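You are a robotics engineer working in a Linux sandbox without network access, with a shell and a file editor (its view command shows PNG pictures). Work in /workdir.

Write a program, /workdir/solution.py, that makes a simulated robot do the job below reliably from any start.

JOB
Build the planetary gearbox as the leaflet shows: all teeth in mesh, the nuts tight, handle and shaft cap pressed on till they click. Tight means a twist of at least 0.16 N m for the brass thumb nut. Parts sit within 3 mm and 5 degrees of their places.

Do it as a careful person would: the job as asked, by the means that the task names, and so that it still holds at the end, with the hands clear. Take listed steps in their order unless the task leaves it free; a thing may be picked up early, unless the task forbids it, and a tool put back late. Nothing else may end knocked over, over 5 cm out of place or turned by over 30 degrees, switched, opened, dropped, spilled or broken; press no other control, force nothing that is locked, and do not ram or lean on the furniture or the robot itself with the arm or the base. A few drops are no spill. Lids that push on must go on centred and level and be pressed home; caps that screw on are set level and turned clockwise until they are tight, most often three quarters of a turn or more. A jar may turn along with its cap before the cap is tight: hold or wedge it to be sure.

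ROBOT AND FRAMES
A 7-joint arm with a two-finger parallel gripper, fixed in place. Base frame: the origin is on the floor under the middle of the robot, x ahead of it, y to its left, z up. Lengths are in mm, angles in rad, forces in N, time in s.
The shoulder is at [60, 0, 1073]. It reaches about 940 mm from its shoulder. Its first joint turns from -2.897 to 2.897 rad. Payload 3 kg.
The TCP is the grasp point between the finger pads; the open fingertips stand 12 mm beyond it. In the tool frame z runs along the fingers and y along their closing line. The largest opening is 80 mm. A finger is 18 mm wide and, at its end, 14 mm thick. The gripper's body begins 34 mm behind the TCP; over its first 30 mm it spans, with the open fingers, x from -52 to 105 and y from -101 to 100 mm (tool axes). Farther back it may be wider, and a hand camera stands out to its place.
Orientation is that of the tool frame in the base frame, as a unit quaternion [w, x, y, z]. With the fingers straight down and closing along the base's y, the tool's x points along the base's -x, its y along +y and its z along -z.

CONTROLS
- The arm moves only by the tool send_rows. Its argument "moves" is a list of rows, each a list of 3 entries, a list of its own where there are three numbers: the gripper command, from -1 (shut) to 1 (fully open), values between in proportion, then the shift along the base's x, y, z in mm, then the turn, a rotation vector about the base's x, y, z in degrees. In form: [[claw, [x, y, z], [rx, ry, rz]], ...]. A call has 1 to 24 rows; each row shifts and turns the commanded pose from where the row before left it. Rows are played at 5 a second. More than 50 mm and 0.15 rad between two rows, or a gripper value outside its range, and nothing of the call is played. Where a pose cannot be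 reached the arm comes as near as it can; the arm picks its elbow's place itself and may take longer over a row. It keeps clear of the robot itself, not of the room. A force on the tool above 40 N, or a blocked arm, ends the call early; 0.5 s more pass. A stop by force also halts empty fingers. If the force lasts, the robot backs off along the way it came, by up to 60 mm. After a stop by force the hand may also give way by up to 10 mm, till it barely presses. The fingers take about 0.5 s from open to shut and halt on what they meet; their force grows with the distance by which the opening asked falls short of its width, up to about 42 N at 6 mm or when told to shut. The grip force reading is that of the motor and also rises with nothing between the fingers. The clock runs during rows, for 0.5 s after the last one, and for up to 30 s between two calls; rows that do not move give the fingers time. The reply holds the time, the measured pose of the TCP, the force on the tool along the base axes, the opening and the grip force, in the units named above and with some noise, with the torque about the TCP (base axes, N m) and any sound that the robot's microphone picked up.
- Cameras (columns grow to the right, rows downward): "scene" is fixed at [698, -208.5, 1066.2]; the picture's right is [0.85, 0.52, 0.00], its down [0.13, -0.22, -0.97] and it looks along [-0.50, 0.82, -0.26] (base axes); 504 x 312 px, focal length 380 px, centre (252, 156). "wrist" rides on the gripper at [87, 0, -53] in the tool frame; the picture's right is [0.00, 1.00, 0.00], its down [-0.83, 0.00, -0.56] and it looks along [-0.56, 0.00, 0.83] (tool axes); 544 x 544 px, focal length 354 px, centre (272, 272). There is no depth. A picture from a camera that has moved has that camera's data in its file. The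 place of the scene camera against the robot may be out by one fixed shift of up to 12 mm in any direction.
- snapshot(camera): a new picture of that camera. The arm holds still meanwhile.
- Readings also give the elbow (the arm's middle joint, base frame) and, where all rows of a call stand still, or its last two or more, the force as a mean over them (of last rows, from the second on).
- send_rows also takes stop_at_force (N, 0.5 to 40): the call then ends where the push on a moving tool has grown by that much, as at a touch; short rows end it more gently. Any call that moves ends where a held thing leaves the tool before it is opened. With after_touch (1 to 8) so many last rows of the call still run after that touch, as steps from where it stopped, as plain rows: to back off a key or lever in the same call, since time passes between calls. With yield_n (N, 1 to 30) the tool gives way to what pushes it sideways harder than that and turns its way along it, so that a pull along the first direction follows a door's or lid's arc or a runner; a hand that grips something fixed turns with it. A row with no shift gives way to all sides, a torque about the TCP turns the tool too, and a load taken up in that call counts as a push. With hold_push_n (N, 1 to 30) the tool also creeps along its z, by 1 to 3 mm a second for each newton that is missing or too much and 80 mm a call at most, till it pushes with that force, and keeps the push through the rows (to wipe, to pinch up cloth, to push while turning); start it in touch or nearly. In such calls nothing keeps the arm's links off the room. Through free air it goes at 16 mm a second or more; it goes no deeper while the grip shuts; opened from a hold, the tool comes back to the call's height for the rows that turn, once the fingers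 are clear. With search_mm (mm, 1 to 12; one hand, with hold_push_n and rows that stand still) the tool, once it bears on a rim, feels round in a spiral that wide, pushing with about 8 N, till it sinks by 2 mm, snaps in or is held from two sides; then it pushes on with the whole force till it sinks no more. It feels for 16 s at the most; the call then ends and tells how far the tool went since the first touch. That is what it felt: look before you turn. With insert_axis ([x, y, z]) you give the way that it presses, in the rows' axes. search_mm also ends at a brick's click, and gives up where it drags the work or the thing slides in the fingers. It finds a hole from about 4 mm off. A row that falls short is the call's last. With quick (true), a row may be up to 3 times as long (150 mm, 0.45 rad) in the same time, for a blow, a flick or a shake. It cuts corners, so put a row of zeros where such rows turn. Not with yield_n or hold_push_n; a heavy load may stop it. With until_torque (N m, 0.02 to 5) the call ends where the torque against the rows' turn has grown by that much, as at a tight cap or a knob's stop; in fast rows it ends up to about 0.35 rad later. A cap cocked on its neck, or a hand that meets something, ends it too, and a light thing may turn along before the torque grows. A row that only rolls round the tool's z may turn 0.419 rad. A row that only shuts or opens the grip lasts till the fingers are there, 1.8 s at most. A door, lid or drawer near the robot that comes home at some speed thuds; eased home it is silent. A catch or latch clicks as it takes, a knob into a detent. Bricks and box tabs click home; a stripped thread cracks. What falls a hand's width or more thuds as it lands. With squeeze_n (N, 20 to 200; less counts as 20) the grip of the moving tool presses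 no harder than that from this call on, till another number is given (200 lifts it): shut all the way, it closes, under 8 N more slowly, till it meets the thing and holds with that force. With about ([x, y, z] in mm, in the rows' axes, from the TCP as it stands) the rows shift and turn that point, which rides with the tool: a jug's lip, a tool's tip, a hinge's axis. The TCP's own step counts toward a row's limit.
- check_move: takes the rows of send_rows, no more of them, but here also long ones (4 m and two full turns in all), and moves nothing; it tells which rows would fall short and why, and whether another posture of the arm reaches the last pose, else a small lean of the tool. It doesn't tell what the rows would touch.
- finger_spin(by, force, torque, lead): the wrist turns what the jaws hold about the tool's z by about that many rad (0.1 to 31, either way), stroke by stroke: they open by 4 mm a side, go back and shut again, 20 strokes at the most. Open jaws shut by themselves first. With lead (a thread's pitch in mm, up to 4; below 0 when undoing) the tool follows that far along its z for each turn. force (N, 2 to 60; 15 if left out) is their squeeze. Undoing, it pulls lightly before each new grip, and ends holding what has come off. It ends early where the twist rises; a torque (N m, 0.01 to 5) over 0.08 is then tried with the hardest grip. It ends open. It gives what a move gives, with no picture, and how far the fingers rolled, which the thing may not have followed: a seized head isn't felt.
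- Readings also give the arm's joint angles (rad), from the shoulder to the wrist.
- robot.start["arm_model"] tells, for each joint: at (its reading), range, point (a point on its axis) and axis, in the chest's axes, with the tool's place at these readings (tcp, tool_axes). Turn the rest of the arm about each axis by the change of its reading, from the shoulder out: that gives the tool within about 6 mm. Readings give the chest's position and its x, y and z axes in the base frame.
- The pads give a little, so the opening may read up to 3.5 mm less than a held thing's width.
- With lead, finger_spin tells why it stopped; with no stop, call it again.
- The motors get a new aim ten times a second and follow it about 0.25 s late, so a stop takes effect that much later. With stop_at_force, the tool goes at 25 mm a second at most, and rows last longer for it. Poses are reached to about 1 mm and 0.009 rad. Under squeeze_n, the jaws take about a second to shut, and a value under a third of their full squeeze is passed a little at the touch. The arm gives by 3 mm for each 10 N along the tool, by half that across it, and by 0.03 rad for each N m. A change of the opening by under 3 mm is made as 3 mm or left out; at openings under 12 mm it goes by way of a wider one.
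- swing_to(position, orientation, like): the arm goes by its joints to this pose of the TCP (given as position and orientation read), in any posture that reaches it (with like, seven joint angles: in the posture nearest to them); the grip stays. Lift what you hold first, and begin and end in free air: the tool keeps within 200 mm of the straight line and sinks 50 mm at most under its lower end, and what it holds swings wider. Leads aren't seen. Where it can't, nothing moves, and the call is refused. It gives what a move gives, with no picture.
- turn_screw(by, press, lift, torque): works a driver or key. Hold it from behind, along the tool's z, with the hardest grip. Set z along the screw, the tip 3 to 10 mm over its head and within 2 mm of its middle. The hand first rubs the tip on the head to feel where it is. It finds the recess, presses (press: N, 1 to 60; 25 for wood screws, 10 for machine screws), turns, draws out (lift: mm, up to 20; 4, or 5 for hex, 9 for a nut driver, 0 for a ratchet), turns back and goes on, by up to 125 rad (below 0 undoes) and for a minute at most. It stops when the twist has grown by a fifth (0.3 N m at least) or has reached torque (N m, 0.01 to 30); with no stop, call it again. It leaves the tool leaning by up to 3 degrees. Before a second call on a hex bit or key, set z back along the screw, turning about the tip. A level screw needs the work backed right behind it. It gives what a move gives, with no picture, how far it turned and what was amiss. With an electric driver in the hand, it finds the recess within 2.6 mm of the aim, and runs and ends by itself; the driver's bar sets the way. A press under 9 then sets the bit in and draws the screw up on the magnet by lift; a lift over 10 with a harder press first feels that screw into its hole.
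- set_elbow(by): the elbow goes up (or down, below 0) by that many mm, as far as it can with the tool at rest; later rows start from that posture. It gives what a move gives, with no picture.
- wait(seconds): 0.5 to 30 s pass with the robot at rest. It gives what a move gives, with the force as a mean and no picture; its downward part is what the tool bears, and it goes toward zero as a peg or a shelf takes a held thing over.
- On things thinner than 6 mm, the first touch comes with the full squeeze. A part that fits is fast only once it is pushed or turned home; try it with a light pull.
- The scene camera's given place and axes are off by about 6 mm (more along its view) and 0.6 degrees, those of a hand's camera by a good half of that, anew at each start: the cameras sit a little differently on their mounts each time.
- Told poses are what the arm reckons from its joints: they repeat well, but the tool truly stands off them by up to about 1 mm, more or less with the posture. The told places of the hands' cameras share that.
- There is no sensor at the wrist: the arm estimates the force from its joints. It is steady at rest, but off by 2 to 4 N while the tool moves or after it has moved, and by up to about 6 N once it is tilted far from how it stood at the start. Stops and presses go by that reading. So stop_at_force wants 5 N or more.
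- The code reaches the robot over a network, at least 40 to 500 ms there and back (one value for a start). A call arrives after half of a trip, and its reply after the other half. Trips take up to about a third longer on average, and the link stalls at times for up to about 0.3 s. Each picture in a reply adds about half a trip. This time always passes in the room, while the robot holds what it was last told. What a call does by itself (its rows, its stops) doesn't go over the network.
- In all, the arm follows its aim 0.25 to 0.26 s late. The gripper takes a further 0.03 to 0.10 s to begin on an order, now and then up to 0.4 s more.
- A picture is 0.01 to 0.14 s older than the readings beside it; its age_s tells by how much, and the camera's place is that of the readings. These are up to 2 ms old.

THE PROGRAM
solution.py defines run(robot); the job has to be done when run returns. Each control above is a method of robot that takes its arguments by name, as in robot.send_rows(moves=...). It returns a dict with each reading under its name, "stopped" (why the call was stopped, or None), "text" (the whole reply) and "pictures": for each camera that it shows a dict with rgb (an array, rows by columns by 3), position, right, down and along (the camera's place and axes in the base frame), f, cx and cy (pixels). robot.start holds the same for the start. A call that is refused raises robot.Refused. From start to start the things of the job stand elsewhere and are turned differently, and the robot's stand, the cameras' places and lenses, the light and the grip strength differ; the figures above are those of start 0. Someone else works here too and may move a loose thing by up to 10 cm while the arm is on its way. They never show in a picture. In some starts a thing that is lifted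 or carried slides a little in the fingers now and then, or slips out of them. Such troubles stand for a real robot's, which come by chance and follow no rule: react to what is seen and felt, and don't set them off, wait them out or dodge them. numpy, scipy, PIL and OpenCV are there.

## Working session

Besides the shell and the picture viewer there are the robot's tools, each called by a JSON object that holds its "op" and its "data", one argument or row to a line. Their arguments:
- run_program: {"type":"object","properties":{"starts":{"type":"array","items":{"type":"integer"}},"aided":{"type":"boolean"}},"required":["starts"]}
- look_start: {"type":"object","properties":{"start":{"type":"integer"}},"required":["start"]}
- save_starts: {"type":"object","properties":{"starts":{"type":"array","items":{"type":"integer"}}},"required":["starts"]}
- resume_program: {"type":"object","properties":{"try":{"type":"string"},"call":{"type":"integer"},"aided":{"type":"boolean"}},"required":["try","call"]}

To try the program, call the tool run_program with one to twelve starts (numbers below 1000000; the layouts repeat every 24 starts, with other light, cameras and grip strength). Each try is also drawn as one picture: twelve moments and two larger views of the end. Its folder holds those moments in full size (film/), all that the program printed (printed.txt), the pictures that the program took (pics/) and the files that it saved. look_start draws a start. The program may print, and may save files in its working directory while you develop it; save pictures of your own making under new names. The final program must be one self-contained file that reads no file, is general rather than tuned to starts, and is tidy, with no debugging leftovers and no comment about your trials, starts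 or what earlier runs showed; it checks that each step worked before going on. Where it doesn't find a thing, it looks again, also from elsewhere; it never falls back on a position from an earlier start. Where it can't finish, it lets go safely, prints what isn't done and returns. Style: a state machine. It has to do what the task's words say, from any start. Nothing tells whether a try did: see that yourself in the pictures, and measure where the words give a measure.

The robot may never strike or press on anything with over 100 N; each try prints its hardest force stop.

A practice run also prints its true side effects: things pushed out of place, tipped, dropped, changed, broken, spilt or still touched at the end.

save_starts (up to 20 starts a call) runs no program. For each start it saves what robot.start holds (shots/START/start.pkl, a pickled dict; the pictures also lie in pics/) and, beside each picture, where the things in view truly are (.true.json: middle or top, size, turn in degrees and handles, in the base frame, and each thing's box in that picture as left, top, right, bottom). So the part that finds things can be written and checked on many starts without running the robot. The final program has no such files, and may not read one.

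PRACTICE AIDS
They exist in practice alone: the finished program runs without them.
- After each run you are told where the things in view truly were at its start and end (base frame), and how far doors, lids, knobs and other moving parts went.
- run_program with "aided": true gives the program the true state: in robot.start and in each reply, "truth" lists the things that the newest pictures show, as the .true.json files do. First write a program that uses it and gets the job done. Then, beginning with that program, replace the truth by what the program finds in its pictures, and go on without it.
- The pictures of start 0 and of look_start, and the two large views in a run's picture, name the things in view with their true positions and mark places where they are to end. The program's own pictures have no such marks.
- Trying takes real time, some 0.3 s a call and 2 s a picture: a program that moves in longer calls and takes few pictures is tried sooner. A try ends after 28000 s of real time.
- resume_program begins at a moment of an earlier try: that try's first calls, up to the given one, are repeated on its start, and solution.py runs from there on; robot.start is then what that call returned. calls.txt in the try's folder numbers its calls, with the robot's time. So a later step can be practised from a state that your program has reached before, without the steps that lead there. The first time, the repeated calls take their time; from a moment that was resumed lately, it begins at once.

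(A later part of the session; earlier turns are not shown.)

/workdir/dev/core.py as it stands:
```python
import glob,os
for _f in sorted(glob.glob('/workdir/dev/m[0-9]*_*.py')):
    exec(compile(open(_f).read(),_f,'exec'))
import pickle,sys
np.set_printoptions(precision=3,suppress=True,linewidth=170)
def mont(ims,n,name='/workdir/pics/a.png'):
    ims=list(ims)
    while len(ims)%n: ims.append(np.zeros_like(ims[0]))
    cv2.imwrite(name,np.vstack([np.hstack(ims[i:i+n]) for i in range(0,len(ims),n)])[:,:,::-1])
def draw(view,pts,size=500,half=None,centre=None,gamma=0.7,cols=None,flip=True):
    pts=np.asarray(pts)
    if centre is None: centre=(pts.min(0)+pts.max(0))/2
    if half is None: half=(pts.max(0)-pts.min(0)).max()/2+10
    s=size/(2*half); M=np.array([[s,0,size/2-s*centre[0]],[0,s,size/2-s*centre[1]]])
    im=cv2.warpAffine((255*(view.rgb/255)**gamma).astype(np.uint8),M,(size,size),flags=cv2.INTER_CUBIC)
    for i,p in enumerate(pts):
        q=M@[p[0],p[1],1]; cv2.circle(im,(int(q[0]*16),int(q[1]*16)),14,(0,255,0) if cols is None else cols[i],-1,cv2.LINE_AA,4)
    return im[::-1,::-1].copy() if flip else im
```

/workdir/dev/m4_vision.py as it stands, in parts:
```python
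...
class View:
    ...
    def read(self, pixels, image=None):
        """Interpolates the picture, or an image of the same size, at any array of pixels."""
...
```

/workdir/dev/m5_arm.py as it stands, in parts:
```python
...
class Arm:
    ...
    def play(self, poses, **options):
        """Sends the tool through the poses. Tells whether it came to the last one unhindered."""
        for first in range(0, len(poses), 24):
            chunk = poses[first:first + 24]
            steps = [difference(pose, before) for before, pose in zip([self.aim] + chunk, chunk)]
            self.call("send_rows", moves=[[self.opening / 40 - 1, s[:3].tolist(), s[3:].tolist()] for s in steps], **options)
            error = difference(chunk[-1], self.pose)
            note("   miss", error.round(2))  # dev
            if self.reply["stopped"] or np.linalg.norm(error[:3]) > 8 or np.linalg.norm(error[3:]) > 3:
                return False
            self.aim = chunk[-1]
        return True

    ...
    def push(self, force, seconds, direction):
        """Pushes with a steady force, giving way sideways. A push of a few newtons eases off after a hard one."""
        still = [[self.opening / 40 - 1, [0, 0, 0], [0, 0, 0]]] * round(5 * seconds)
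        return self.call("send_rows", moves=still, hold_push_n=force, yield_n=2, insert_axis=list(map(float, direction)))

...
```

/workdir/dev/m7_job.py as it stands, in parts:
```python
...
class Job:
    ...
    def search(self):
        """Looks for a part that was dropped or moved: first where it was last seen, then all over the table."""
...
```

```bash
cd /workdir; cat > dev/lg.py <<'E'
"""lg.py RUN [from_call to_call] : compact log. Without a range: one line per part attempt."""
import sys,re
L=open(f'/workdir/runs/{sys.argv[1]}/log.txt').read().split('\n')
if len(sys.argv)==2:
    out='';last=None
    for l in L:
        if l.startswith('====='):
            w=l.split()
            if w[1]=='choose' or last is None: out+=f'\n{w[-1]:>4} t{float(w[3]):.0f} {w[2]}:'
            else: out+=' '+w[1][:5]
            last=w[1]
        elif l.startswith('SETBACK'): out+=' <'+l[8:30]+'>'
        elif l.startswith('DROPPED'): out+=' !DROP'
        elif 'thud' in l: out+=' (thud)'
        elif 'out of reach' in l: out+=' (reach)'
    print(out)
else:
    a,b=int(sys.argv[2]),int(sys.argv[3]); on=False; full='-v' in sys.argv
    for l in L:
        if l.startswith('====='): on=a<=int(l.split()[-1])<b
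        if not on or l.startswith('   miss'): continue
        if l.startswith('send_rows'):
            if not full and 'hold_push' not in l and re.search(r'q7 \S+ *(mean force.*)?$',l): continue
            l=re.sub(r"'insert_axis': \[.*?\]|'yield_n': 2, |mean force: \[.*?\]|send_rows | T\[.*?\]",'',l)
        print(re.sub(r' +',' ',re.sub(r'(\.\d\d)\d+',r'\1',l.replace('np.float64','')))[:230])
E
python dev/lg.py 021_start3; python dev/lg.py 021_start5
```

```text
   0 t0 None: surve
  34 t48 collar: appro take carry align lower relea retre check
  51 t89 carrier: appro take carry align lower relea retre check
  70 t118 bearing: steer <the carrier does not s>
  80 t136 bearing: appro take !DROP searc <it cannot be found>
  94 t159 bearing: appro take carry align align <its seat keeps moving> carry align align lower start press searc <it cannot be found>
 132 t222 bearing: appro take carry align align lower start press retre check
 169 t287 bearing: steer <the carrier does not s>
 179 t300 bearing: appro take carry set_d <it cannot be held in a>
 191 t332 bearing: appro take carry align set_d <it cannot be held in a>
 205 t362 bearing: appro <it keeps moving>
 207 t374 bearing: appro take carry !DROP searc <it cannot be found>
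 222 t402 bearing: appro take carry !DROP searc <it cannot be found>
 237 t430 bearing: appro take carry align align lower start press retre check
 275 t492 bearing: steer <the carrier does not s>
 284 t504 bearing: appro <it keeps moving>
 286 t514 bearing: withd repor

   0 t0 None: surve
  34 t49 collar: appro take carry align lower relea retre check
  53 t92 carrier: appro take carry align lower relea retre check
  72 t122 bearing: appro take carry align align lower start press retre check
 109 t181 bearing: appro take carry align align lower start press retre check
 144 t238 bearing: appro take carry align align lower start press searc <it cannot be found>
 177 t288 bearing: appro take carry align align lower start press retre check
 211 t348 ring: appro take carry align lower relea retre check
 228 t378 planet: appro take carry align align lower relea retre check
 250 t410 planet: appro take carry align align lower relea retre check
 271 t441 planet: appro take carry align align lower relea retre check
 293 t475 sun: appro take carry align lower relea retre check
 312 t503 sleeve: appro take carry align lower relea retre check
 331 t533 sleeve: appro take carry align lower relea retre check
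 350 t561 sleeve: appro take carry align lower relea retre check
 368 t587 bridge: appro take carry align lower relea retre check
 387 t615 nut: appro take carry align lower screw retre check
 407 t790 nut: appro take carry align lower screw retre check
 427 t978 nut: appro take carry align lower back_ <it does not go onto it> align lower back_ <it does not go onto it> align lower screw retre check
 458 t1278 crank: appro take carry align <the gearbox cannot be > carry align <its seat keeps moving> carry align lower back_ <it does not go onto it> align lower back_ <it does not go onto it> align lower back_ <it does not go onto it> align <its seat keeps moving> carry align <the gearbox cannot be > carry align <the gearbox cannot be > carry align <the gearbox cannot be > carry align lower back_ <it does not go onto it> set_d <it cannot be held in a>
 523 t1484 crank: appro take carry align lower back_ <it does not go onto it> align <the gearbox cannot be > carry align <the gearbox cannot be > carry align <the gearbox cannot be > withd repor
```

```bash
cd /workdir; ls -l --time-style=full-iso runs/021_start5/c*choose* | awk '{print $7,$9}' | cut -c1-8,19- | sed 's/runs.*\///' | tr '\n' ' '; echo; python dev/lg.py 021_start3 94 132 | head -70
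```

```text
23:10:01 c0034_choose.pkl 23:10:33 c0053_choose.pkl 23:11:02 c0072_choose.pkl 23:12:19 c0109_choose.pkl 23:13:41 c0144_choose.pkl 23:14:48 c0177_choose.pkl 23:16:24 c0211_choose.pkl 23:16:58 c0228_choose.pkl 23:17:39 c0250_choose.pkl 23:18:28 c0271_choose.pkl 23:19:18 c0293_choose.pkl 23:20:01 c0312_choose.pkl 23:20:43 c0331_choose.pkl 23:21:15 c0350_choose.pkl 23:21:47 c0368_choose.pkl 23:22:26 c0387_choose.pkl 23:33:08 c0407_choose.pkl 23:46:23 c0427_choose.pkl 00:10:25 c0458_choose.pkl 00:20:03 c0523_choose.pkl 
===== choose bearing 159.3 call 94
PLAN bearing ((7.9), array([752.78, 79.5 , 764.13, 1.68, 0.09, 0.29]))
PLAN bearing ((8.4), array([783.7 , 82.79, 764.64, 2.09, 0.35, -7.86]))
PLAN bearing ((7.9), array([723.48, 75.91, 763.23, -0.45, 0.01, 0.28]))
===== approach bearing 159.3 call 94
VIEW 32
RESIGHT [-0.31 -0.57 -0.35 0.32 -0.07 -0. ] 0.50 [0.89]
VIEW 33
DOWN [-0.33 -0.5 -0.34 0.54 -0.25 0. ] 0.43
===== take bearing 171.4 call 100
===== carry bearing 173.8 call 102
===== align bearing 178.5 call 103
VIEW 34
BOX True [ 0.3 -0.28 0.41 0.01 0.03 -0.09 -0.24 -0.33 1.19] [0.69 0. 0.74] angle 107.7 tip [-0.23 0.35 0. ]
HELD [-0.41 -0.07 0.42 -0.23 1.05 0. ] 0.48
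OFFSET [-0.71 1.3 67.57 1.28 1.66 -0.01] drop 0.35
===== align bearing 182.0 call 106
VIEW 35
BOX True [-0.47 0.52 0. -0.07 -0.01 -0.06 0.17 0.55 -0.37] [0.63 0. 0.56] angle 107.9 tip [ 0.31 -0.01 0. ]
HELD [-0.06 0.06 -0.02 -0.16 0.41 0. ] 0.49
OFFSET [ -3.6 -0.03 24.13 -0.68 -0.99 -150. ] drop 0.0
SETBACK its seat keeps moving
===== carry bearing 182.0 call 107
===== align bearing 188.1 call 108
VIEW 36
BOX True [ 0.16 -0.44 -0.47 0.03 0.08 0.3 -0.25 0.1 -0.55] [0.65 0. 0.71] angle 107.6 tip [ 0.41 -0.56 0. ]
HELD [-0.08 -0.12 0.3 -0.05 -1.94 0. ] 0.37
SLID [-2.41 0.01 1.76 0.29 -3.47 -0. ] 0.43
OFFSET [-3.38 1.57 64.95 1.86 2.2 -0.05] drop 0.0
===== align bearing 191.9 call 111
VIEW 37
BOX True [ 0.29 0.09 0.09 0. 0.06 0.28 -0.41 -0.27 0.27] [0.59 0. 0.7 ] angle 107.2 tip [ 0.14 -0.3 0. ]
HELD [-0.33 -0.02 0.2 0.01 -0.22 0. ] 0.37
SLID [-2.18 -0.02 1.4 0.47 -1.34 0. ] 0.39
OFFSET [-1.85 0.87 22.62 1.08 1.33 -0.02] drop 0.0
===== lower bearing 194.9 call 115
===== start bearing 194.9 call 115
{'hold_push_n': 10, } t199.7 p[467.1, 628.1, 789.2] F[-3.2, 0.6, 9.4] gap20.5 q7 -1.14 
{'hold_push_n': 14, } t201.6 p[467.3, 628.0, 788.9] F[-3.4, 1.1, 14.2] gap20.7 q7 -1.13 
{'hold_push_n': 17, } t203.4 p[469.0, 626.9, 786.3] F[-1.7, -0.3, 14.2] gap20.8 q7 -1.14 
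{'hold_push_n': 4, } t205.6 p[468.1, 625.9, 786.0] F[0.4, -0.6, 4.6] gap20.7 q7 -1.13 
VIEW 38
HELD [-0.17 0.09 0.26 -0.1 0.35 -0. ] 0.29
SLID [ 1.51 0.03 -4.8 0.05 -22.31 -0.01] 0.49
STARTED ((1.92), (14.99), 22.30)
===== press bearing 208.3 call 124
VIEW 39
BOX False [-0.18 0.15 0.3 -0.03 -0.08 -0.47 -1.17 -1.68 -1.54] [0.65 0. 0.22] angle 106.1 tip [-3.83 5.4 0. ]
BOX True [-0.24 0.15 0.23 -0.04 -0.11 -0.45 0.82 -0.4 0.07] [0.63 0. 0.6 ] angle 106.1 tip [-0.4 0.07 0. ]
ON SEAT [ 0.01 -0.13 -1.37 -0.59 -0.42 0. ] 0.11
===== search bearing 213.7 call 126
SETBACK it cannot be found
VIEW 40
VIEW 41
VIEW 42
BOX True [ 0.02 -0.04 0.02 0.02 -0.02 -0.06 0.14 -0.19 0.09] [0.78 0. 0.67] angle 106.2 tip [-0.6 0.17 0. ]
 seen bearing [487.81 615.3 771.03] 0.75 (array([488.68, 614.75, 764.64]), 0, np.True_)
DETECT bearing [(array([488.68, 614.75, 764.64]), 0)]
```

```bash
cd /workdir; python dev/rv.py 021_start3 33 34 35 36 37 38
```

```text
(no output)
```

View /workdir/pics/a.png

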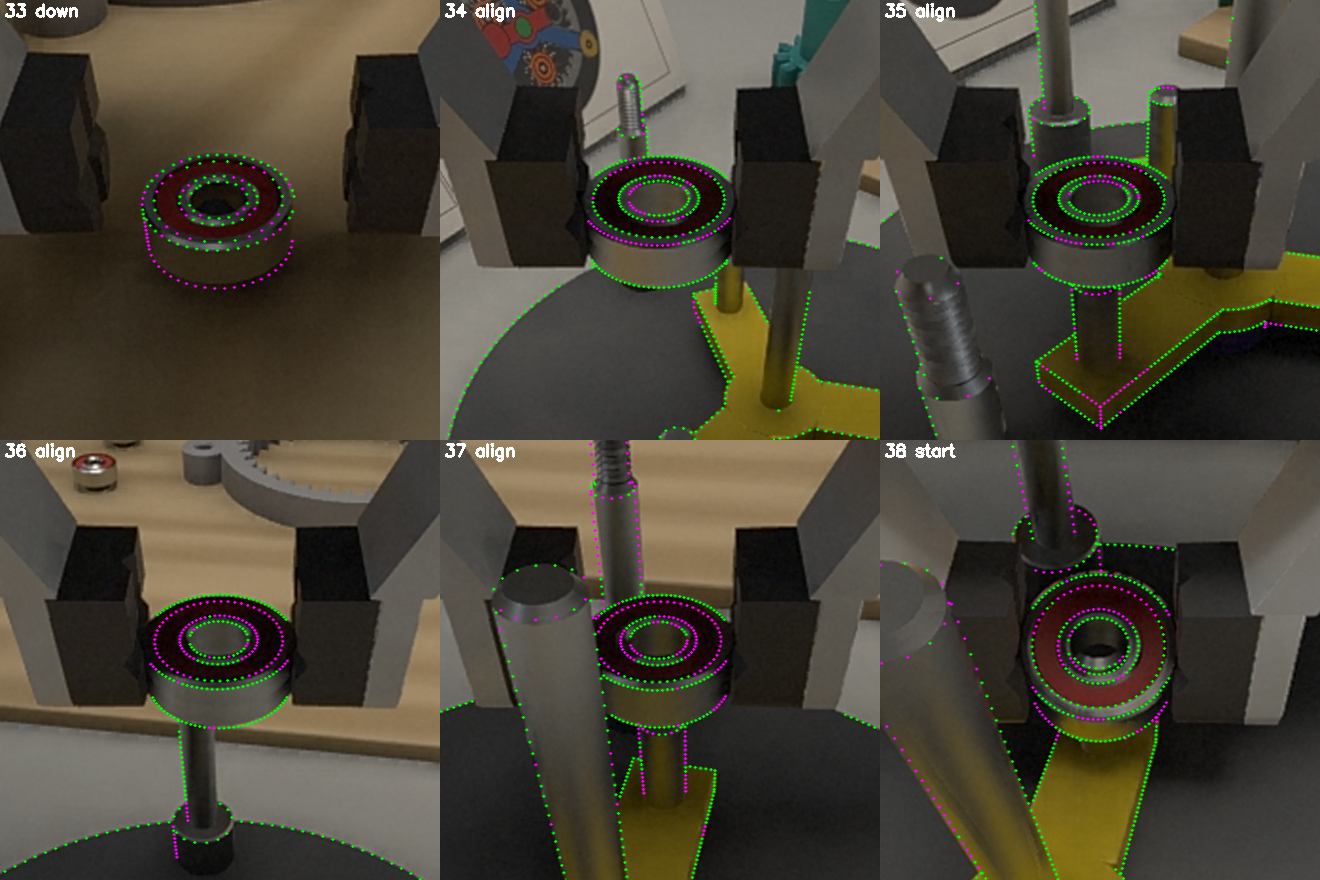

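```bash
cd /workdir; grep -B1 "^SLID" runs/008_start*/log.txt runs/021*/log.txt | grep -v "^--" | sed 's/runs.//; s/.log.txt.//' | sed -E 's/(\.[0-9][0-9])[0-9]+/\1/g; s/ +/ /g' | paste - - | sed 's/\t[0-9]*_start./ /' | cut -c1-150 | head -50; echo; python dev/lg.py 021_start5 144 177 | sed -n 10,40p
```

```text
008_start3HELD [-0.89 -0.01 -0.7 -0.34 -5.1 0. ] 0.62 SLID [-1.25 0. -0.52 -0.38 -6.11 0.03] 0.64
008_start3HELD [-0.73 0.04 -0.31 0.04 -3. -0. ] 0.65 SLID [-0.95 0.03 -0.19 0.13 -3.42 -0.01] 0.65
008_start5HELD [-0.31 -0.03 -0.08 -0.15 -0.55 0. ] 0.19 SLID [ -0.96 0.02 -2.2 -0.19 -24.71 0.04] 0.53
008_start5HELD [-0.21 0.04 0.09 -0.27 3.24 -0. ] 0.54 SLID [ 0.8 0.09 -0.47 -0.37 4.8 -0.02] 0.55
021_start3HELD [-0.08 -0.12 0.3 -0.05 -1.94 0. ] 0.37 SLID [-2.41 0.01 1.76 0.29 -3.47 -0. ] 0.43
021_start3HELD [-0.33 -0.02 0.2 0.01 -0.22 0. ] 0.37 SLID [-2.18 -0.02 1.4 0.47 -1.34 0. ] 0.39
021_start3HELD [-0.17 0.09 0.26 -0.1 0.35 -0. ] 0.29 SLID [ 1.51 0.03 -4.8 0.05 -22.31 -0.01] 0.49
021_start3HELD [-0.41 0.02 -0.11 0.04 -2.9 -0. ] 0.25 SLID [ -1.59 -0.14 -1.19 0.47 -16.82 -0.08] 0.45
021_start3HELD [ 0.39 1.07 0.05 0.16 0.28 -0. ] 0.17 SLID [11.66 0.06 -9.46 0.3 42.87 0.11] 0.29
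021_start3HELD [ 0.45 -0.2 0.03 -0.01 -1.2 -0. ] 0.37 SLID [-3.11 0.14 2.29 0.06 -3.1 -0. ] 0.39
021_start5HELD [-0.88 0.53 0.18 -0.35 5.38 0. ] 0.29 SLID [ 0.25 0.1 -2.86 -0.56 1.78 -0. ] 0.76
021_start5HELD [-1.14 0.17 -0.31 -0.89 2.47 -0. ] 0.64 SLID [ 0.96 0.06 -2.42 -0.24 1.15 -0.01] 0.75
021_start5HELD [ 0.37 0. -0.14 0.03 2.69 0.05] 0.68 SLID [ 0.43 0. -0.18 0.02 2.76 0.05] 0.69
021_start5HELD [ 0.99 -0.14 0. 0.97 1.56 -0.3 ] 0.27 SLID [ 1.46 -0.06 -0.77 0.32 10.16 -0.2 ] 0.72

===== align bearing 254.9 call 153
VIEW 41
BOX True [ 0.09 -0.12 0.04 0.02 -0.02 -0.11 -0.13 -0.14 -0.27] [0.76 0. 0.77 0.63 0.57] angle 55.9 tip [-0.61 -0.43 0. ]
HELD [-0.53 0.99 -0.65 0.58 -0.92 0. ] 0.61
OFFSET [-0.16 0.72 67.15 0.17 -1.19 -0.01] drop 0.0
===== align bearing 258.6 call 156
VIEW 42
BOX True [ 0.05 -0.04 0. 0.05 0.01 0.09 0.09 0.45 0.28] [0.73 0.02 0.65 0.66 0.55] angle 55.9 tip [-0.16 -0.15 0. ]
HELD [ 0.62 0.03 -0.66 0.06 0.3 0. ] 0.74
OFFSET [-0.95 -1.21 25.99 0.1 -0.47 -0. ] drop 0.0
===== lower bearing 261.8 call 160
===== start bearing 261.8 call 160
{'hold_push_n': 10, } t267.0 p[415.5, 521.5, 786.0] F[-0.9, -4.4, 10.0] gap20.8 q7 -0.59 
{'hold_push_n': 14, } t268.9 p[415.6, 521.7, 785.3] F[-0.2, -4.5, 12.8] gap20.8 q7 -0.59 
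{'hold_push_n': 17, } t270.8 p[415.7, 522.3, 783.6] F[-0.4, -5.2, 15.4] gap20.8 q7 -0.59 
{'hold_push_n': 4, } t273.1 p[414.1, 522.0, 783.8] F[-0.8, -1.2, 3.4] gap20.8 q7 -0.61 
VIEW 43
HELD [-0.9 -0.27 -0.67 -0.52 -0.15 -0. ] 0.56
STARTED ((1.13), (14.78), 0.70)
===== press bearing 276.7 call 169
VIEW 44
BOX True [-0.07 0.35 0.26 -0.07 -0.02 -0.06 -2.9 -3.45 6.1 ] [0.67 0.04 0.78 0.7 0.54] angle 53.0 tip [-0.27 -0.43 0. ]
ON SEAT [ 0.23 0.06 -1.63 1.32 0.56 0. ] 0.20
===== search bearing 278.6 call 171
SETBACK it cannot be found
VIEW 45
VIEW 46
VIEW 47
BOX True [ 0.01 -0.3 0.43 -0.05 0.04 -0.04 -0.21 -0.46 0.73] [0.78 0. 0.69 0.78 0.77] angle 52.8 tip [-0.73 0.3 0. ]
 seen bearing [411.85 503.36 759.7 ] 0.85 (array([412.99, 503.64, 752.76]), 0, np.True_)
DETECT bearing [(array([412.99, 503.64, 752.76]), 0)]
```

```bash
cd /workdir; for r in 021_start3 021_start5; do python dev/lg.py $r 0 280 | grep "hold_push\|STARTED\|PRESSED\|ON SEAT\|== start\|== press\|SLID" | sed 's/{.hold_push_n.://; s/q7.*//; s/gap.*//; s/, } t[0-9.]*//' | tr '\n' '|' | sed 's/=====/\n/g' | cut -c1-420; done; python dev/rv.py 021_start5 42 43 44 34 35 36
```

```text
ON SEAT [ 0.26 -0.01 -0.91 0.67 0.63 0. ] 0.57|ON SEAT [ 0.37 -0.31 0.26 -0.15 0.29 -0.15] 0.72|SLID [-2.41 0.01 1.76 0.29 -3.47 -0. ] 0.43|SLID [-2.18 -0.02 1.4 0.47 -1.34 0. ] 0.39|
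 start bearing 194.9 call 115| 10 p[467.1, 628.1, 789.2] F[-3.2, 0.6, 9.4] | 14 p[467.3, 628.0, 788.9] F[-3.4, 1.1, 14.2] | 17 p[469.0, 626.9, 786.3] F[-1.7, -0.3, 14.2] | 4 p[468.1, 625.9, 786.0] F[0.4, -0.6, 4.6] |SLID [ 1.51 0.03 -4.8 0.05 -22.31 -0.01] 0.49|STARTED ((1.92), (14.99), 22.30)|
 press bearing 208.3 call 124|ON SEAT [ 0.01 -0.13 -1.37 -0.59 -0.42 0. ] 0.11|
 start bearing 252.9 call 147| 10 p[462.1, 631.9, 787.1] F[-2.5, 3.7, 9.7] | 14 p[462.3, 632.2, 786.8] F[-3.2, 4.3, 12.7] | 17 p[464.2, 630.3, 782.4] F[-1.3, -0.2, 11.0] | 4 p[463.8, 630.0, 782.4] F[-1.7, -1.8, 5.6] |SLID [ -1.59 -0.14 -1.19 0.47 -16.82 -0.08] 0.45|STARTED ((2.22), (13.36), 16.71)|
 press bearing 267.3 call 156|ON SEAT [-0.55 1.93 13.2 -3.13 -5.23 0. ] 0.51| 23 p[466.1, 629.7, 782.7] F[-2.8, 2.3, 16.9] |PRESSED 5.46 False| 30 p[466.5, 629.1, 777.3] F[-5.4, 5.4, 28.5] |PRESSED 0.06 False| 4 p[464.8, 628.0, 777.7] F[-2.6, 0.5, 2.4] |ON SEAT [ 0.14 -0.18 -0.51 0.12 1.17 -0. ] 0.63|SLID [11.66 0.06 -9.46 0.3 42.87 0.11] 0.29|
 start bearing 459.2 call 253| 10 p[477.3, 558.6, 785.1] F[-1.6, -3.1, 8.7] | 14 p[477.4, 558.7, 784.6] F[-1.3, -5.3, 14.6] | 17 p[477.7, 558.9, 783.1] F[-1.8, -3.6, 14.7] | 4 p[476.7, 559.0, 782.7] F[1.1, 2.5, 4.6] |SLID [-3.11 0.14 2.29 0.06 -3.1 -0. ] 0.39|STARTED ((0.36), (11.74), 1.03)|
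 press bearing 472.9 call 262|ON SEAT [ 0.29 -0.64 14.13 -1.99 0.23 0. ] 0.49| 23 p[479.4, 556.6, 780.7] F[-0.2, -5.1, 19.0] |PRESSED 3.47 False| 30 p[479.7, 557.3, 776.1] F[-2.3, -5.3, 29.0] |PRESSED -1.12 False| 4 p[477.8, 554.6, 776.1] F[-1.3, -0.7, 3.6] |ON SEAT [-0.54 -0.02 -0.84 0.28 0.29 -0. ] 0.48|
ON SEAT [ 0.02 0.2 -0.58 0.75 -0.57 0. ] 0.70|ON SEAT [ 0. 0.28 0.37 0.07 0.02 -0.14] 0.82|
 start bearing 149.2 call 88| 10 p[423.8, 594.3, 784.9] F[0.6, 0.9, 10.3] | 14 p[423.8, 593.8, 783.2] F[-0.2, 1.2, 12.9] | 17 p[422.9, 593.4, 778.3] F[1.5, 1.0, 14.8] | 4 p[422.9, 593.4, 778.5] F[1.9, 2.0, 3.6] |SLID [ 0.25 0.1 -2.86 -0.56 1.78 -0. ] 0.76|STARTED ((0.20), (9.41), 0.93)|
 press bearing 163.7 call 97|ON SEAT [ 0.9 0.99 10.68 0.09 0.36 -0. ] 0.64| 23 p[424.0, 593.1, 777.7] F[4.8, 7.2, 20.1] |PRESSED -0.54 False| 4 p[423.9, 593.0, 777.9] F[0.9, 2.4, 3.8] |ON SEAT [-0.05 0.2 -2.13 -1.31 -0.82 0. ] 0.59|
 start bearing 204.7 call 123| 10 p[359.3, 570.2, 784.5] F[-0.1, 0.1, 9.9] | 14 p[359.7, 570.4, 783.5] F[-0.9, 0.8, 12.3] | 17 p[360.3, 570.3, 780.9] F[-1.5, 1.6, 14.6] | 4 p[360.0, 569.5, 780.6] F[0.9, 2.3, 3.9] |SLID [ 0.96 0.06 -2.42 -0.24 1.15 -0.01] 0.75|STARTED ((0.81), (11.99), 1.17)|
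 press bearing 220.0 call 132|ON SEAT [ 0. -0.2 13.54 -1.22 3.26 0. ] 0.74| 23 p[359.1, 569.2, 777.8] F[-7.7, -1.6, 22.5] |PRESSED -0.33 False| 4 p[358.4, 567.0, 778.3] F[-1.9, 1.3, 2.7] |ON SEAT [-0.1 0.15 0.1 -0.25 1.17 -0. ] 0.71|
 start bearing 261.8 call 160| 10 p[415.5, 521.5, 786.0] F[-0.9, -4.4, 10.0] | 14 p[415.6, 521.7, 785.3] F[-0.2, -4.5, 12.8] | 17 p[415.7, 522.3, 783.6] F[-0.4, -5.2, 15.4] | 4 p[414.1, 522.0, 783.8] F[-0.8, -1.2, 3.4] |STARTED ((1.13), (14.78), 0.70)|
 press bearing 276.7 call 169|ON SEAT [ 0.23 0.06 -1.63 1.32 0.56 0. ] 0.20|
 start bearing 317.3 call 191| 10 p[409.6, 518.2, 786.6] F[0.5, -2.3, 9.2] | 14 p[409.8, 519.3, 783.2] F[0.6, -3.1, 12.0] | 4 p[408.8, 519.2, 783.2] F[1.7, 0.0, 3.2] |STARTED ((0.81), (10.26), 1.42)|
 press bearing 330.4 call 199|ON SEAT [-0.23 0.07 11.48 -2.99 0.9 0. ] 0.80| 23 p[414.9, 523.5, 777.6] F[1.6, -5.8, 20.7] |PRESSED -0.76 False| 4 p[413.2, 521.9, 778.2] F[3.1, 1.9, 3.9] |ON SEAT [ 0.7 -0.19 -1.37 -0.76 -0.23 0. ] 0.59|ON SEAT [-0.08 0.02 0.68 0.18 -0.25 -0.01] 0.60|ON SEAT [ 0.24 -0.23 0.35 0.89 -0.39 -2.15] 0.56|ON SEAT [-0.25 0.16 1.06 1.03 -0.17 -0.16] 0.56|
```

View /workdir/pics/a.png

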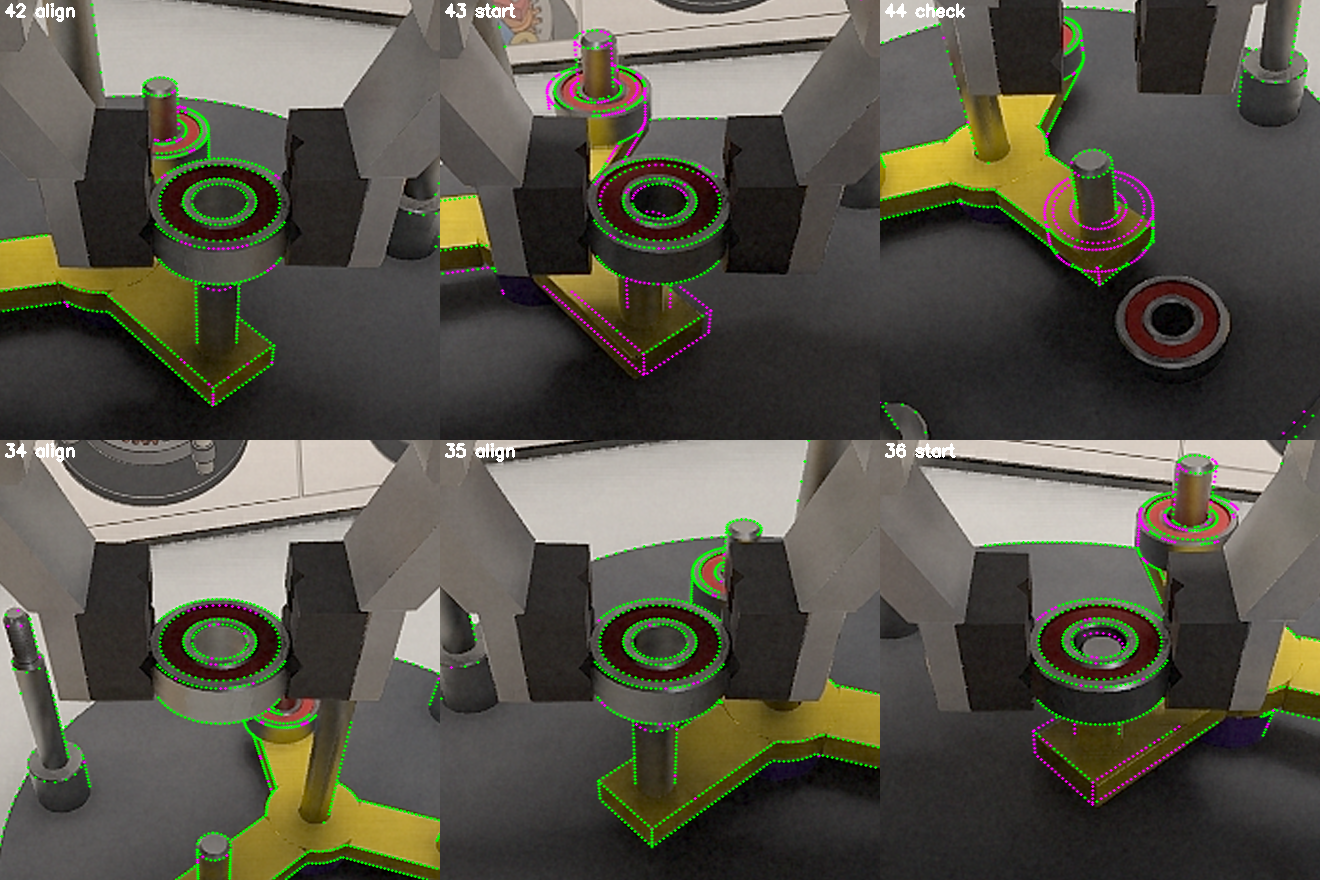

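```bash
cd /workdir; python dev/lg.py 021_start5 395 407 | cut -c1-260; python dev/lg.py 021_start5 434 500 -v | grep -v "^VIEW" | sed 's/.stop_at_force./sf/' | cut -c1-200 | head -120
```

```text
===== carry nut 627.6 call 395
===== align nut 631.8 call 396
VIEW 96
BOX True [-0.12 0.09 0.25 -0.06 0.01 0.25 -0.78 -0. 0. -1.62 2.21 3.89 1.37] [0.6 0. 0.1 0. 0. 0. 0.57 0.51 0.52 0.47 0.38 0.35 0. 0.29 0.73] angle 182.3 tip [0.48 0.12 0. ]
HELD [0.37 0.14 0.05 0.17 0.03 0. ] 0.65
OFFSET [-0.72 -1.71 31.07 0.25 0.16 -0. ] drop 0.0
===== lower nut 635.5 call 400
{'stop_at_force': 8} t637.5 p[472.1, 554.6, 823.3] F[-0.8, 0.9, 0.2] gap23.1 q7 -1.25 stopped in row 6: the force on the tool changed by as much as was asked; the commanded pose now lies on the row's line, as far along as the tool
===== screw nut 637.5 call 401
finger_spin {'by': 25, 'force': 15, 'torque': 0.25, 'lead': 1.0} t697.9 p[472.2, 554.6, 819.9] F[-0.7, 0.9, -0.8] T[-0.07, -0.29, 0.2] gap36.3 q7 2.05 mean force: [-0.73, 0.96, -0.81] | fingers rolled: 19.19 | strokes: 7
finger_spin {'by': 25, 'force': 15, 'torque': 0.25, 'lead': 1.0} t757.1 p[472.3, 554.4, 817.7] F[0.5, 0.5, -1.0] T[-0.15, -0.01, 0.08] gap36.8 q7 2.07 mean force: [0.51, 0.54, -0.97] | fingers rolled: 15.70 | strokes: 6
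finger_spin {'by': 25, 'force': 15, 'torque': 0.25, 'lead': 1.0} t786.8 p[471.7, 554.4, 816.8] F[1.5, 0.4, -0.4] T[-0.13, 0.03, -0.08] gap35.8 q7 1.17 mean force: [1.36, 0.53, -0.43] | fingers rolled: 2.35 | strokes: 4 | stopped: 
===== retreat nut 786.8 call 404
===== check nut 789.6 call 406
VIEW 97
BOX True [ 0.12 -0.1 -0.44 -0.02 0.02 -0.01 0.33 0. -0. -1.85 -1.41 0.57 -1.01] [0.88 0. 0.2 0. 0. 0. 0.28 0.57 0.48 0.58 0.51 0.26 0. 0. 0.67] angle 182.7 tip [0.48 0.12 0. ]
ON SEAT [-0.37 -0.23 0.65 0.26 0.95 0. ] 0.80
===== carry nut 991.2 call 435
{} t994.5 p[355.7, 503.3, 849.9] F[0.8, -1.5, -3.2] gap23.1 q7 -0.93 
===== align nut 994.5 call 436
BOX True [-0.27 0.06 0.57 0.09 -0.07 0.21 -0.22 -0. -0. 1.59 -0.94 0.34 0.78] [0.66 0. 0.26 0. 0. 0. 0.6 0.76 0.47 0.58 0.38 0. 0.42 0.4 0.69 0. 0.8 ] angle 182.9 tip [0.47 0.12 0. ]
HELD [ 0.02 -0.07 0.18 0.13 -0.04 0. ] 0.67
OFFSET [-0.12 1.49 31.85 0.03 -0. -0. ] drop 0.0
{} t996.5 p[355.5, 502.2, 833.5] F[-0.2, -0.2, -2.1] gap23.1 q7 -0.91 
{} t997.4 p[355.4, 501.6, 831.9] F[0.4, -0.1, -1.6] gap23.1 q7 -0.91 
{} t998.3 p[355.4, 502.0, 830.8] F[0.7, 0.3, -1.7] gap23.1 q7 -0.91 
===== lower nut 998.3 call 440
{sf: 8} t1000.2 p[356.0, 502.1, 828.1] F[0.9, 0.9, -1.5] gap23.1 q7 -0.91 stopped in row 6: the force on the tool changed by as much as was asked; the commanded pose now lies on the row's line, as far
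===== back_off nut 1000.2 call 441
SETBACK it does not go onto its seat
{} t1001.3 p[356.2, 501.4, 836.7] F[1.1, 2.1, -2.9] gap23.1 q7 -0.92 
===== align nut 1001.3 call 442
BOX True [ 0.29 0.2 -0.08 0.09 -0.01 -0.02 0.11 -0. -0. 0.88 -0.29 2.29 -0.67] [0.62 0. 0.17 0. 0. 0. 0.58 0.66 0.44 0.54 0.36 0. 0.36 0.47 0.66 0. 0.7 ] angle 183.1 tip [0.47 0.12 0. ]
HELD [-0.39 -0.08 0.02 0.07 0.44 -0. ] 0.65
OFFSET [-0.17 -0.08 18.82 -0.36 -0.33 0. ] drop 0.0
{} t1003.2 p[356.2, 501.8, 833.9] F[1.8, 2.7, -1.4] gap23.1 q7 -0.92 
===== lower nut 1003.2 call 444
{sf: 8} t1005.4 p[356.3, 501.6, 827.7] F[1.3, 1.4, 0.2] gap23.1 q7 -0.92 stopped in row 7: the force on the tool changed by as much as was asked; the commanded pose now lies on the row's line, as far 
===== back_off nut 1005.4 call 445
SETBACK it does not go onto its seat
{} t1006.5 p[356.1, 502.0, 836.7] F[1.4, 1.3, -3.9] gap23.1 q7 -0.92 
===== align nut 1006.5 call 446
BOX True [ 0.05 0.05 0.03 0.03 -0.01 -0.05 -0.1 -0. -0. -0.41 0.64 -0.82 0.66] [0.63 0. 0.21 0. 0. 0. 0.58 0.72 0.45 0.53 0.35 0. 0.33 0.49 0.68 0. 0.66] angle 183.0 tip [0.47 0.12 0. ]
HELD [-0.04 0.02 -0.02 -0.18 -0.34 -0. ] 0.59
OFFSET [-0.19 0.45 18.85 0.12 0.26 0. ] drop 0.0
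{} t1008.6 p[356.7, 501.3, 833.5] F[1.2, 1.5, -1.8] gap23.1 q7 -0.92 
{} t1009.5 p[356.4, 502.3, 831.8] F[2.1, 0.2, -1.8] gap23.1 q7 -0.92 
{} t1010.4 p[355.9, 500.7, 830.4] F[1.9, 1.1, -1.7] gap23.1 q7 -0.91 
===== lower nut 1010.4 call 450
{sf: 6} t1011.9 p[356.1, 501.7, 826.2] F[0.5, 0.2, -0.6] gap23.1 q7 -0.90 
===== screw nut 1011.9 call 451
finger_spin {'by': 25, 'force': 15, 'torque': 0.25, 'lead': 1.0} t1074.3 p[355.7, 501.4, 823.0] F[0.9, 0.9, -1.3] T[-0.11, -0.08, 0.03] gap36.8 q7 2.07 mean force: [0.8, 0.8, -1.34] | fingers rolled: 
finger_spin {'by': 25, 'force': 15, 'torque': 0.25, 'lead': 1.0} t1141.5 p[354.8, 502.0, 820.7] F[0.6, -0.9, -0.7] T[0.23, -0.07, 0.19] gap35.8 q7 2.08 mean force: [0.54, -0.77, -0.68] | fingers rolle
finger_spin {'by': 25, 'force': 15, 'torque': 0.25, 'lead': 1.0} t1208.9 p[355.6, 499.9, 821.5] F[0.4, 1.0, 0.2] T[-0.08, -0.01, -0.05] gap35.6 q7 -1.10 mean force: [-0.1, 0.96, -0.19] | fingers rolle
finger_spin {'by': 25, 'force': 15, 'torque': 0.25, 'lead': 1.0} t1275.7 p[355.3, 499.9, 821.8] F[-0.3, 0.5, -1.5] T[-0.14, -0.23, 0.09] gap35.5 q7 -0.28 mean force: [-0.49, 0.54, -1.59] | fingers rol
===== retreat nut 1275.7 call 455
{} t1277.2 p[355.1, 500.0, 856.8] F[0.2, 0.6, -1.8] gap35.5 q7 -0.29 
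{} t1278.5 p[355.4, 499.9, 857.0] F[0.1, 0.6, -1.7] gap80.0 q7 -0.29 
===== check nut 1278.5 call 457
BOX True [-0.35 -1.27 -0.09 -0.01 -0.01 0.42 0.34 0. -0. -0.89 -1.3 -0.58 -4.67] [0.75 0. 0.24 0. 0. 0. 0.63 0.73 0.58 0.66 0.53 0. 0.5 0.35 0.82 0.6 0.79] angle 183.3 tip [0.47 0.12 0. ]
ON SEAT [-0.45 0.1 0.16 1.78 0.17 0. ] 0.73
===== choose crank 1278.5 call 458
PLAN crank ((2.1), array([546.33, 27.46, 761.65, -72.44, 0.09, 0.36]))
===== approach crank 1278.5 call 458
{} t1284.5 p[544.5, 251.9, 809.4] F[0.4, 1.3, -2.5] gap61.0 q7 1.04 
RESIGHT [-0.54 0.36 0.44 0.12 -0.17 -0.03] 0.79 [0.69]
{} t1285.8 p[545.2, 252.5, 794.4] F[-0.1, 0.1, -1.7] gap40.0 q7 1.01 
{sf: 8} t1287.9 p[544.1, 252.5, 767.1] F[0.3, 0.7, -1.1] gap40.0 q7 0.99 
DOWN [-0.26 0.26 -0.05 -0.46 -0.32 -0.11] 0.67
{sf: 8} t1289.6 p[544.1, 251.9, 761.6] F[-0.1, 1.1, -1.7] gap40.0 q7 1.00 
===== take crank 1289.6 call 464
{} t1290.7 p[544.0, 251.8, 761.5] F[-0.1, 1.0, -1.7] gap26.9 q7 1.00 
{} t1292.2 p[544.0, 251.6, 775.0] F[0.9, 0.6, -3.6] gap26.9 q7 1.01 
===== carry crank 1292.2 call 466
{} t1296.1 p[399.2, 561.3, 847.0] F[0.4, 0.9, -2.2] gap26.9 q7 0.44 
===== align crank 1296.1 call 467
BOX False [-0.4 0.31 0.1 -0.06 -0.05 -0.1 -0.09 0. 0. -1.53 3.25 -4.04 -0.47] [0.75 0. 0.24 0. 0. 0. 0.53 0.41 0.45 0.6 0.2 0.37 0.33 0. 0.63 0.64 0.71 0.66] angle 183.2 tip [0.47 0.12 0. ]
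BOX False [-0.39 -0.68 0.12 -0.07 -0.06 1.88 -0.23 0. 0. -2.12 1.47 -4.17 -4.63] [0.74 0. 0.27 0. 0. 0. 0.52 0.33 0.45 0.61 0.26 0.39 0.33 0. 0.64 0.65 0.7 0.65] angle 183.1 tip [0. 0. 0.]
SETBACK the gearbox cannot be made out
{} t1301.8 p[378.8, 528.1, 939.9] F[0.2, 1.1, -2.3] gap26.9 q7 0.59 
{} t1305.0 p[378.7, 527.8, 939.6] F[-1.2, 0.9, -2.0] gap26.9 q7 -0.56 
BOX False [-0.12 -0.93 -0.27 -0.08 0.05 1.9 -0.34 0. 0. -2.74 1.87 -0.9 -2.62] [0.68 0. 0.24 0. 0. 0. 0.42 0.29 0.3 0.43 0.24 0.1 0.02 0. 0.33 0.51 0.51 0.65] angle 183.0 tip [0. 0. 0.]
BOX False [-0.12 0.05 -0.21 -0.07 0.05 -0.08 -0.3 0. 0. -3.11 1.87 -1.86 -0.73] [0.68 0. 0.22 0. 0. 0. 0.42 0.29 0.3 0.42 0.23 0.1 0.02 0. 0.33 0.5 0.51 0.64] angle 183.0 tip [0. 0. 0.]
BOX False [-0.13 0.07 -0.04 -0.08 0.05 -0.1 -0.34 0. 0. -3.76 1.71 -1.83 -0.64] [0.68 0. 0.24 0. 0. 0. 0.42 0.3 0.3 0.44 0.23 0.1 0.02 0. 0.33 0.51 0.51 0.64] angle 183.0 tip [0. 0. 0.]
BOX False [-0.13 0.07 -0.04 -0.08 0.05 -0.1 -0.34 0. 0. -3.76 1.71 -1.83 -0.64] [0.68 0. 0.24 0. 0. 0. 0.42 0.3 0.3 0.44 0.23 0.1 0.02 0. 0.33 0.51 0.51 0.64] angle 183.0 tip [0. 0. 0.]
BOX False [-1.31 -1.48 0.42 0. -0. 0.76 -3.01 0. -0. -2.1 -7.04 -2.16 14.79] [0.08 0. 0.25 0. 0. 0. 0.25 0.3 0.22 0.39 0.13 0.45 0.18 0.02 0.26 0.29 0.06 0.31] angle 180.3 tip [ 0. -0. 0.]
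BOX False [ 0.27 0.61 -0.46 -0.01 0.03 -0.53 -0.3 -0. -0. 2.46 3.23 0.65 0.25] [0.07 0. 0.25 0. 0. 0. 0.25 0.36 0.2 0.33 0.16 0.5 0. 0.01 0.26 0.38 0.15 0.38] angle 193.0 tip [-0. -0. 0.]
===== carry crank 1305.0 call 472
{} t1331.6 p[398.9, 562.0, 846.8] F[0.7, 0.5, 0.0] gap26.9 q7 0.77 
===== align crank 1331.6 call 473
BOX False [-0.33 -0.06 0.08 -0.04 -0.03 -0.17 -0.3 -0. -0. -2.51 -0.07 0.59 2.95] [0.78 0. 0.19 0. 0. 0. 0.48 0.16 0.2 0.24 0.28 0. 0.35 0. 0.6 0.85 0.74 0.71] angle 193.0 tip [-0. -0. 0.]
BOX True [-0.28 -0.03 0.12 -0.05 -0.05 -0.15 -0.11 0. 0. -2.14 4.41 -4.11 -6.61] [0.74 0. 0.31 0. 0. 0. 0.52 0.32 0.58 0.7 0.18 0. 0.35 0. 0.61 0.88 0.73 0.7 ] angle 183.2 tip [0. 0. 0.]
HELD [ 0.69 0.02 -0.26 -0.25 0.43 -0.03] 0.66
OFFSET [ -0.13 0.98 30.02 0.08 0.27 -12.95] drop 0.0
SETBACK its seat keeps moving
===== carry crank 1331.6 call 474
{} t1337.0 p[399.3, 561.5, 847.7] F[0.5, 0.8, -1.2] gap26.9 q7 0.57 
===== align crank 1337.0 call 475
BOX True [ 0.16 0.02 0.14 -0.02 -0.01 0.02 -0.02 0. 0. 0.13 -0.46 -0.2 -5.03] [0.7 0. 0.21 0. 0. 0. 0.57 0.35 0.53 0.65 0.24 0. 0.35 0. 0.61 0. 0.71 0.6 ] angle 183.2 tip [0. 0. 0.]
HELD [ 0.07 0.04 -0.07 -0.16 0.05 0.04] 0.66
OFFSET [ 0.06 0.47 30.84 0.23 0.29 4.67] drop 0.0
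{} t1339.1 p[399.5, 561.8, 833.9] F[0.2, 1.2, -0.9] gap26.9 q7 0.65 
{} t1340.0 p[398.8, 560.8, 831.5] F[0.7, 1.2, -1.1] gap26.9 q7 0.65 
{} t1340.9 p[398.7, 560.9, 831.7] F[0.4, 1.5, -1.2] gap26.9 q7 0.65 
===== lower crank 1340.9 call 479
{sf: 8} t1343.0 p[399.6, 561.5, 828.4] F[-0.2, 1.4, -1.2] gap26.9 q7 0.66 stopped in row 6: the force on the tool changed by as much as was asked; the commanded pose now lies on the row's line, as far
===== back_off crank 1343.0 call 480
SETBACK it does not go onto its seat
{} t1344.1 p[400.0, 560.6, 837.1] F[-0.2, 1.9, -2.8] gap26.9 q7 0.66 
===== align crank 1344.1 call 481
BOX True [-0.21 -0.05 -0.01 -0.03 -0.01 0. 0.08 0. 0. -0.64 0.53 -0.61 -3.81] [0.68 0. 0.31 0. 0. 0. 0.55 0.32 0.58 0.53 0.33 0. 0.33 0. 0.6 0.85 0.75 0.67] angle 183.2 tip [0. 0. 0.]
HELD [ 0.37 0. -0.14 0.03 2.69 0.05] 0.68
SLID [ 0.43 0. -0.18 0.02 2.76 0.05] 0.69
OFFSET [ 1.21 -0.31 20.36 -0.96 2.2 3.41] drop 0.0
{} t1346.5 p[398.9, 561.4, 834.2] F[-0.7, 0.4, -1.2] gap26.9 q7 0.73 
{} t1347.5 p[398.2, 561.0, 832.0] F[-1.1, 0.1, -0.6] gap26.9 q7 0.73 
{} t1348.4 p[398.5, 560.2, 831.1] F[-0.9, 0.6, -0.6] gap26.9 q7 0.74 
===== lower crank 1348.4 call 485
{sf: 8} t1350.5 p[398.4, 561.1, 827.9] F[-0.9, 0.2, -0.7] gap26.9 q7 0.74 stopped in row 6: the force on the tool changed by as much as was asked; the commanded pose now lies on the row's line, as far
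===== back_off crank 1350.5 call 486
SETBACK it does not go onto its seat
{} t1351.6 p[398.3, 561.2, 837.7] F[2.1, 0.5, -2.8] gap26.9 q7 0.74 
===== align crank 1351.6 call 487
BOX True [ 0.09 0.07 0. -0.02 -0. -0.06 0.09 0. 0. -0.68 0.3 -0.26 -0.2 ] [0.72 0. 0.37 0. 0. 0. 0.52 0.31 0.63 0.57 0.2 0. 0.39 0.03 0.59 0.81 0.72 0.65] angle 183.3 tip [0.01 0. 0. ]
HELD [ 0.19 -0.04 -0.05 0.23 1.12 0.01] 0.67
OFFSET [-0.52 0.22 20.98 -0.22 0.84 -0.27] drop 0.0
{} t1353.6 p[399.5, 560.7, 832.4] F[1.5, 1.1, 0.1] gap26.9 q7 0.74 
{} t1354.5 p[398.4, 560.5, 832.7] F[2.5, 1.2, -0.4] gap26.9 q7 0.74 
{} t1355.4 p[398.9, 562.1, 831.2] F[1.7, 1.3, -1.6] gap26.9 q7 0.75 
===== lower crank 1355.4 call 491
{sf: 6} t1356.9 p[399.2, 560.4, 828.5] F[1.3, 3.2, 2.9] gap26.9 q7 0.75 
{'hold_push_n': 8, 'search_mm': 3, } t1365.1 p[399.3, 562.5, 827.6] F[1.8, 1.1, -1.9] gap26.9 q7 0.76 | the tool went since the first touch: [0.0, 1.5, -0.9] | stopped in row 2: it sank and bears agai
===== back_off crank 1365.1 call 493
SETBACK it does not go onto its seat
{} t1366.2 p[398.6, 562.0, 836.1] F[0.9, 1.6, -4.2] gap26.9 q7 0.76 
===== align crank 1366.2 call 494
BOX True [ 0.03 0.07 -0.01 -0.01 -0.01 -0.01 -0.14 0. 0. 1.13 0.36 0.18 -5.08] [0.7 0. 0.29 0. 0. 0. 0.55 0.34 0.66 0.51 0.15 0. 0.39 0.14 0.6 0.82 0.73 0.63] angle 183.2 tip [0.01 0. 0. ]
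```

```bash
cd /workdir; grep finger_spin runs/021_start5/log.txt | sed 's/.*lead.: 1.0}//; s/mean force[^|]*//' | cut -c1-420; grep -n "VIEW\|=====" runs/021_start5/log.txt | grep -A1 "crank\|check sun\|align sun" | grep VIEW | awk '{printf "%s ",$2}'
```

```text
 t697.9 p[472.2, 554.6, 819.9] F[-0.7, 0.9, -0.8] T[-0.07, -0.29, 0.2] gap36.3 q7 2.05 | fingers rolled: 19.199 | strokes: 7
 t757.1 p[472.3, 554.4, 817.7] F[0.5, 0.5, -1.0] T[-0.15, -0.01, 0.08] gap36.8 q7 2.07 | fingers rolled: 15.708 | strokes: 6
 t786.8 p[471.7, 554.4, 816.8] F[1.5, 0.4, -0.4] T[-0.13, 0.03, -0.08] gap35.8 q7 1.17 | fingers rolled: 2.356 | strokes: 4 | stopped: the twist at the wrist rose to the torque asked for
 t873.4 p[368.8, 628.9, 820.4] F[-1.4, 1.4, 0.9] T[-0.11, -0.28, 0.14] gap35.8 q7 2.04 | fingers rolled: 19.199 | strokes: 7
 t956.5 p[368.4, 628.4, 817.7] F[-0.5, -0.1, -0.7] T[0.08, -0.02, -0.01] gap35.8 q7 1.78 | fingers rolled: 18.989 | strokes: 9
 t975.1 p[368.0, 628.6, 818.1] F[0.9, 2.4, -2.5] T[-0.43, -0.2, 0.05] gap35.8 q7 -0.97 | fingers rolled: 0.035 | strokes: 2 | stopped: the twist at the wrist rose to the torque asked for
 t1074.3 p[355.7, 501.4, 823.0] F[0.9, 0.9, -1.3] T[-0.11, -0.08, 0.03] gap36.8 q7 2.07 | fingers rolled: 19.373 | strokes: 7
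 t1141.5 p[354.8, 502.0, 820.7] F[0.6, -0.9, -0.7] T[0.23, -0.07, 0.19] gap35.8 q7 2.08 | fingers rolled: 18.675 | strokes: 7
 t1208.9 p[355.6, 499.9, 821.5] F[0.4, 1.0, 0.2] T[-0.08, -0.01, -0.05] gap35.6 q7 -1.10 | fingers rolled: 8.36 | strokes: 8
 t1275.7 p[355.3, 499.9, 821.8] F[-0.3, 0.5, -1.5] T[-0.14, -0.23, 0.09] gap35.5 q7 -0.28 | fingers rolled: 13.648 | strokes: 8 | stopped: the twist at the wrist rose to the torque asked for
76 77 108 110 113 114 115 116 117 118 121 124 127 128 130 131 134 137 
```

```bash
cd /workdir; python dev/rv.py 021_start5 77 114 116 107 110 105
```

```text
(no output)
```

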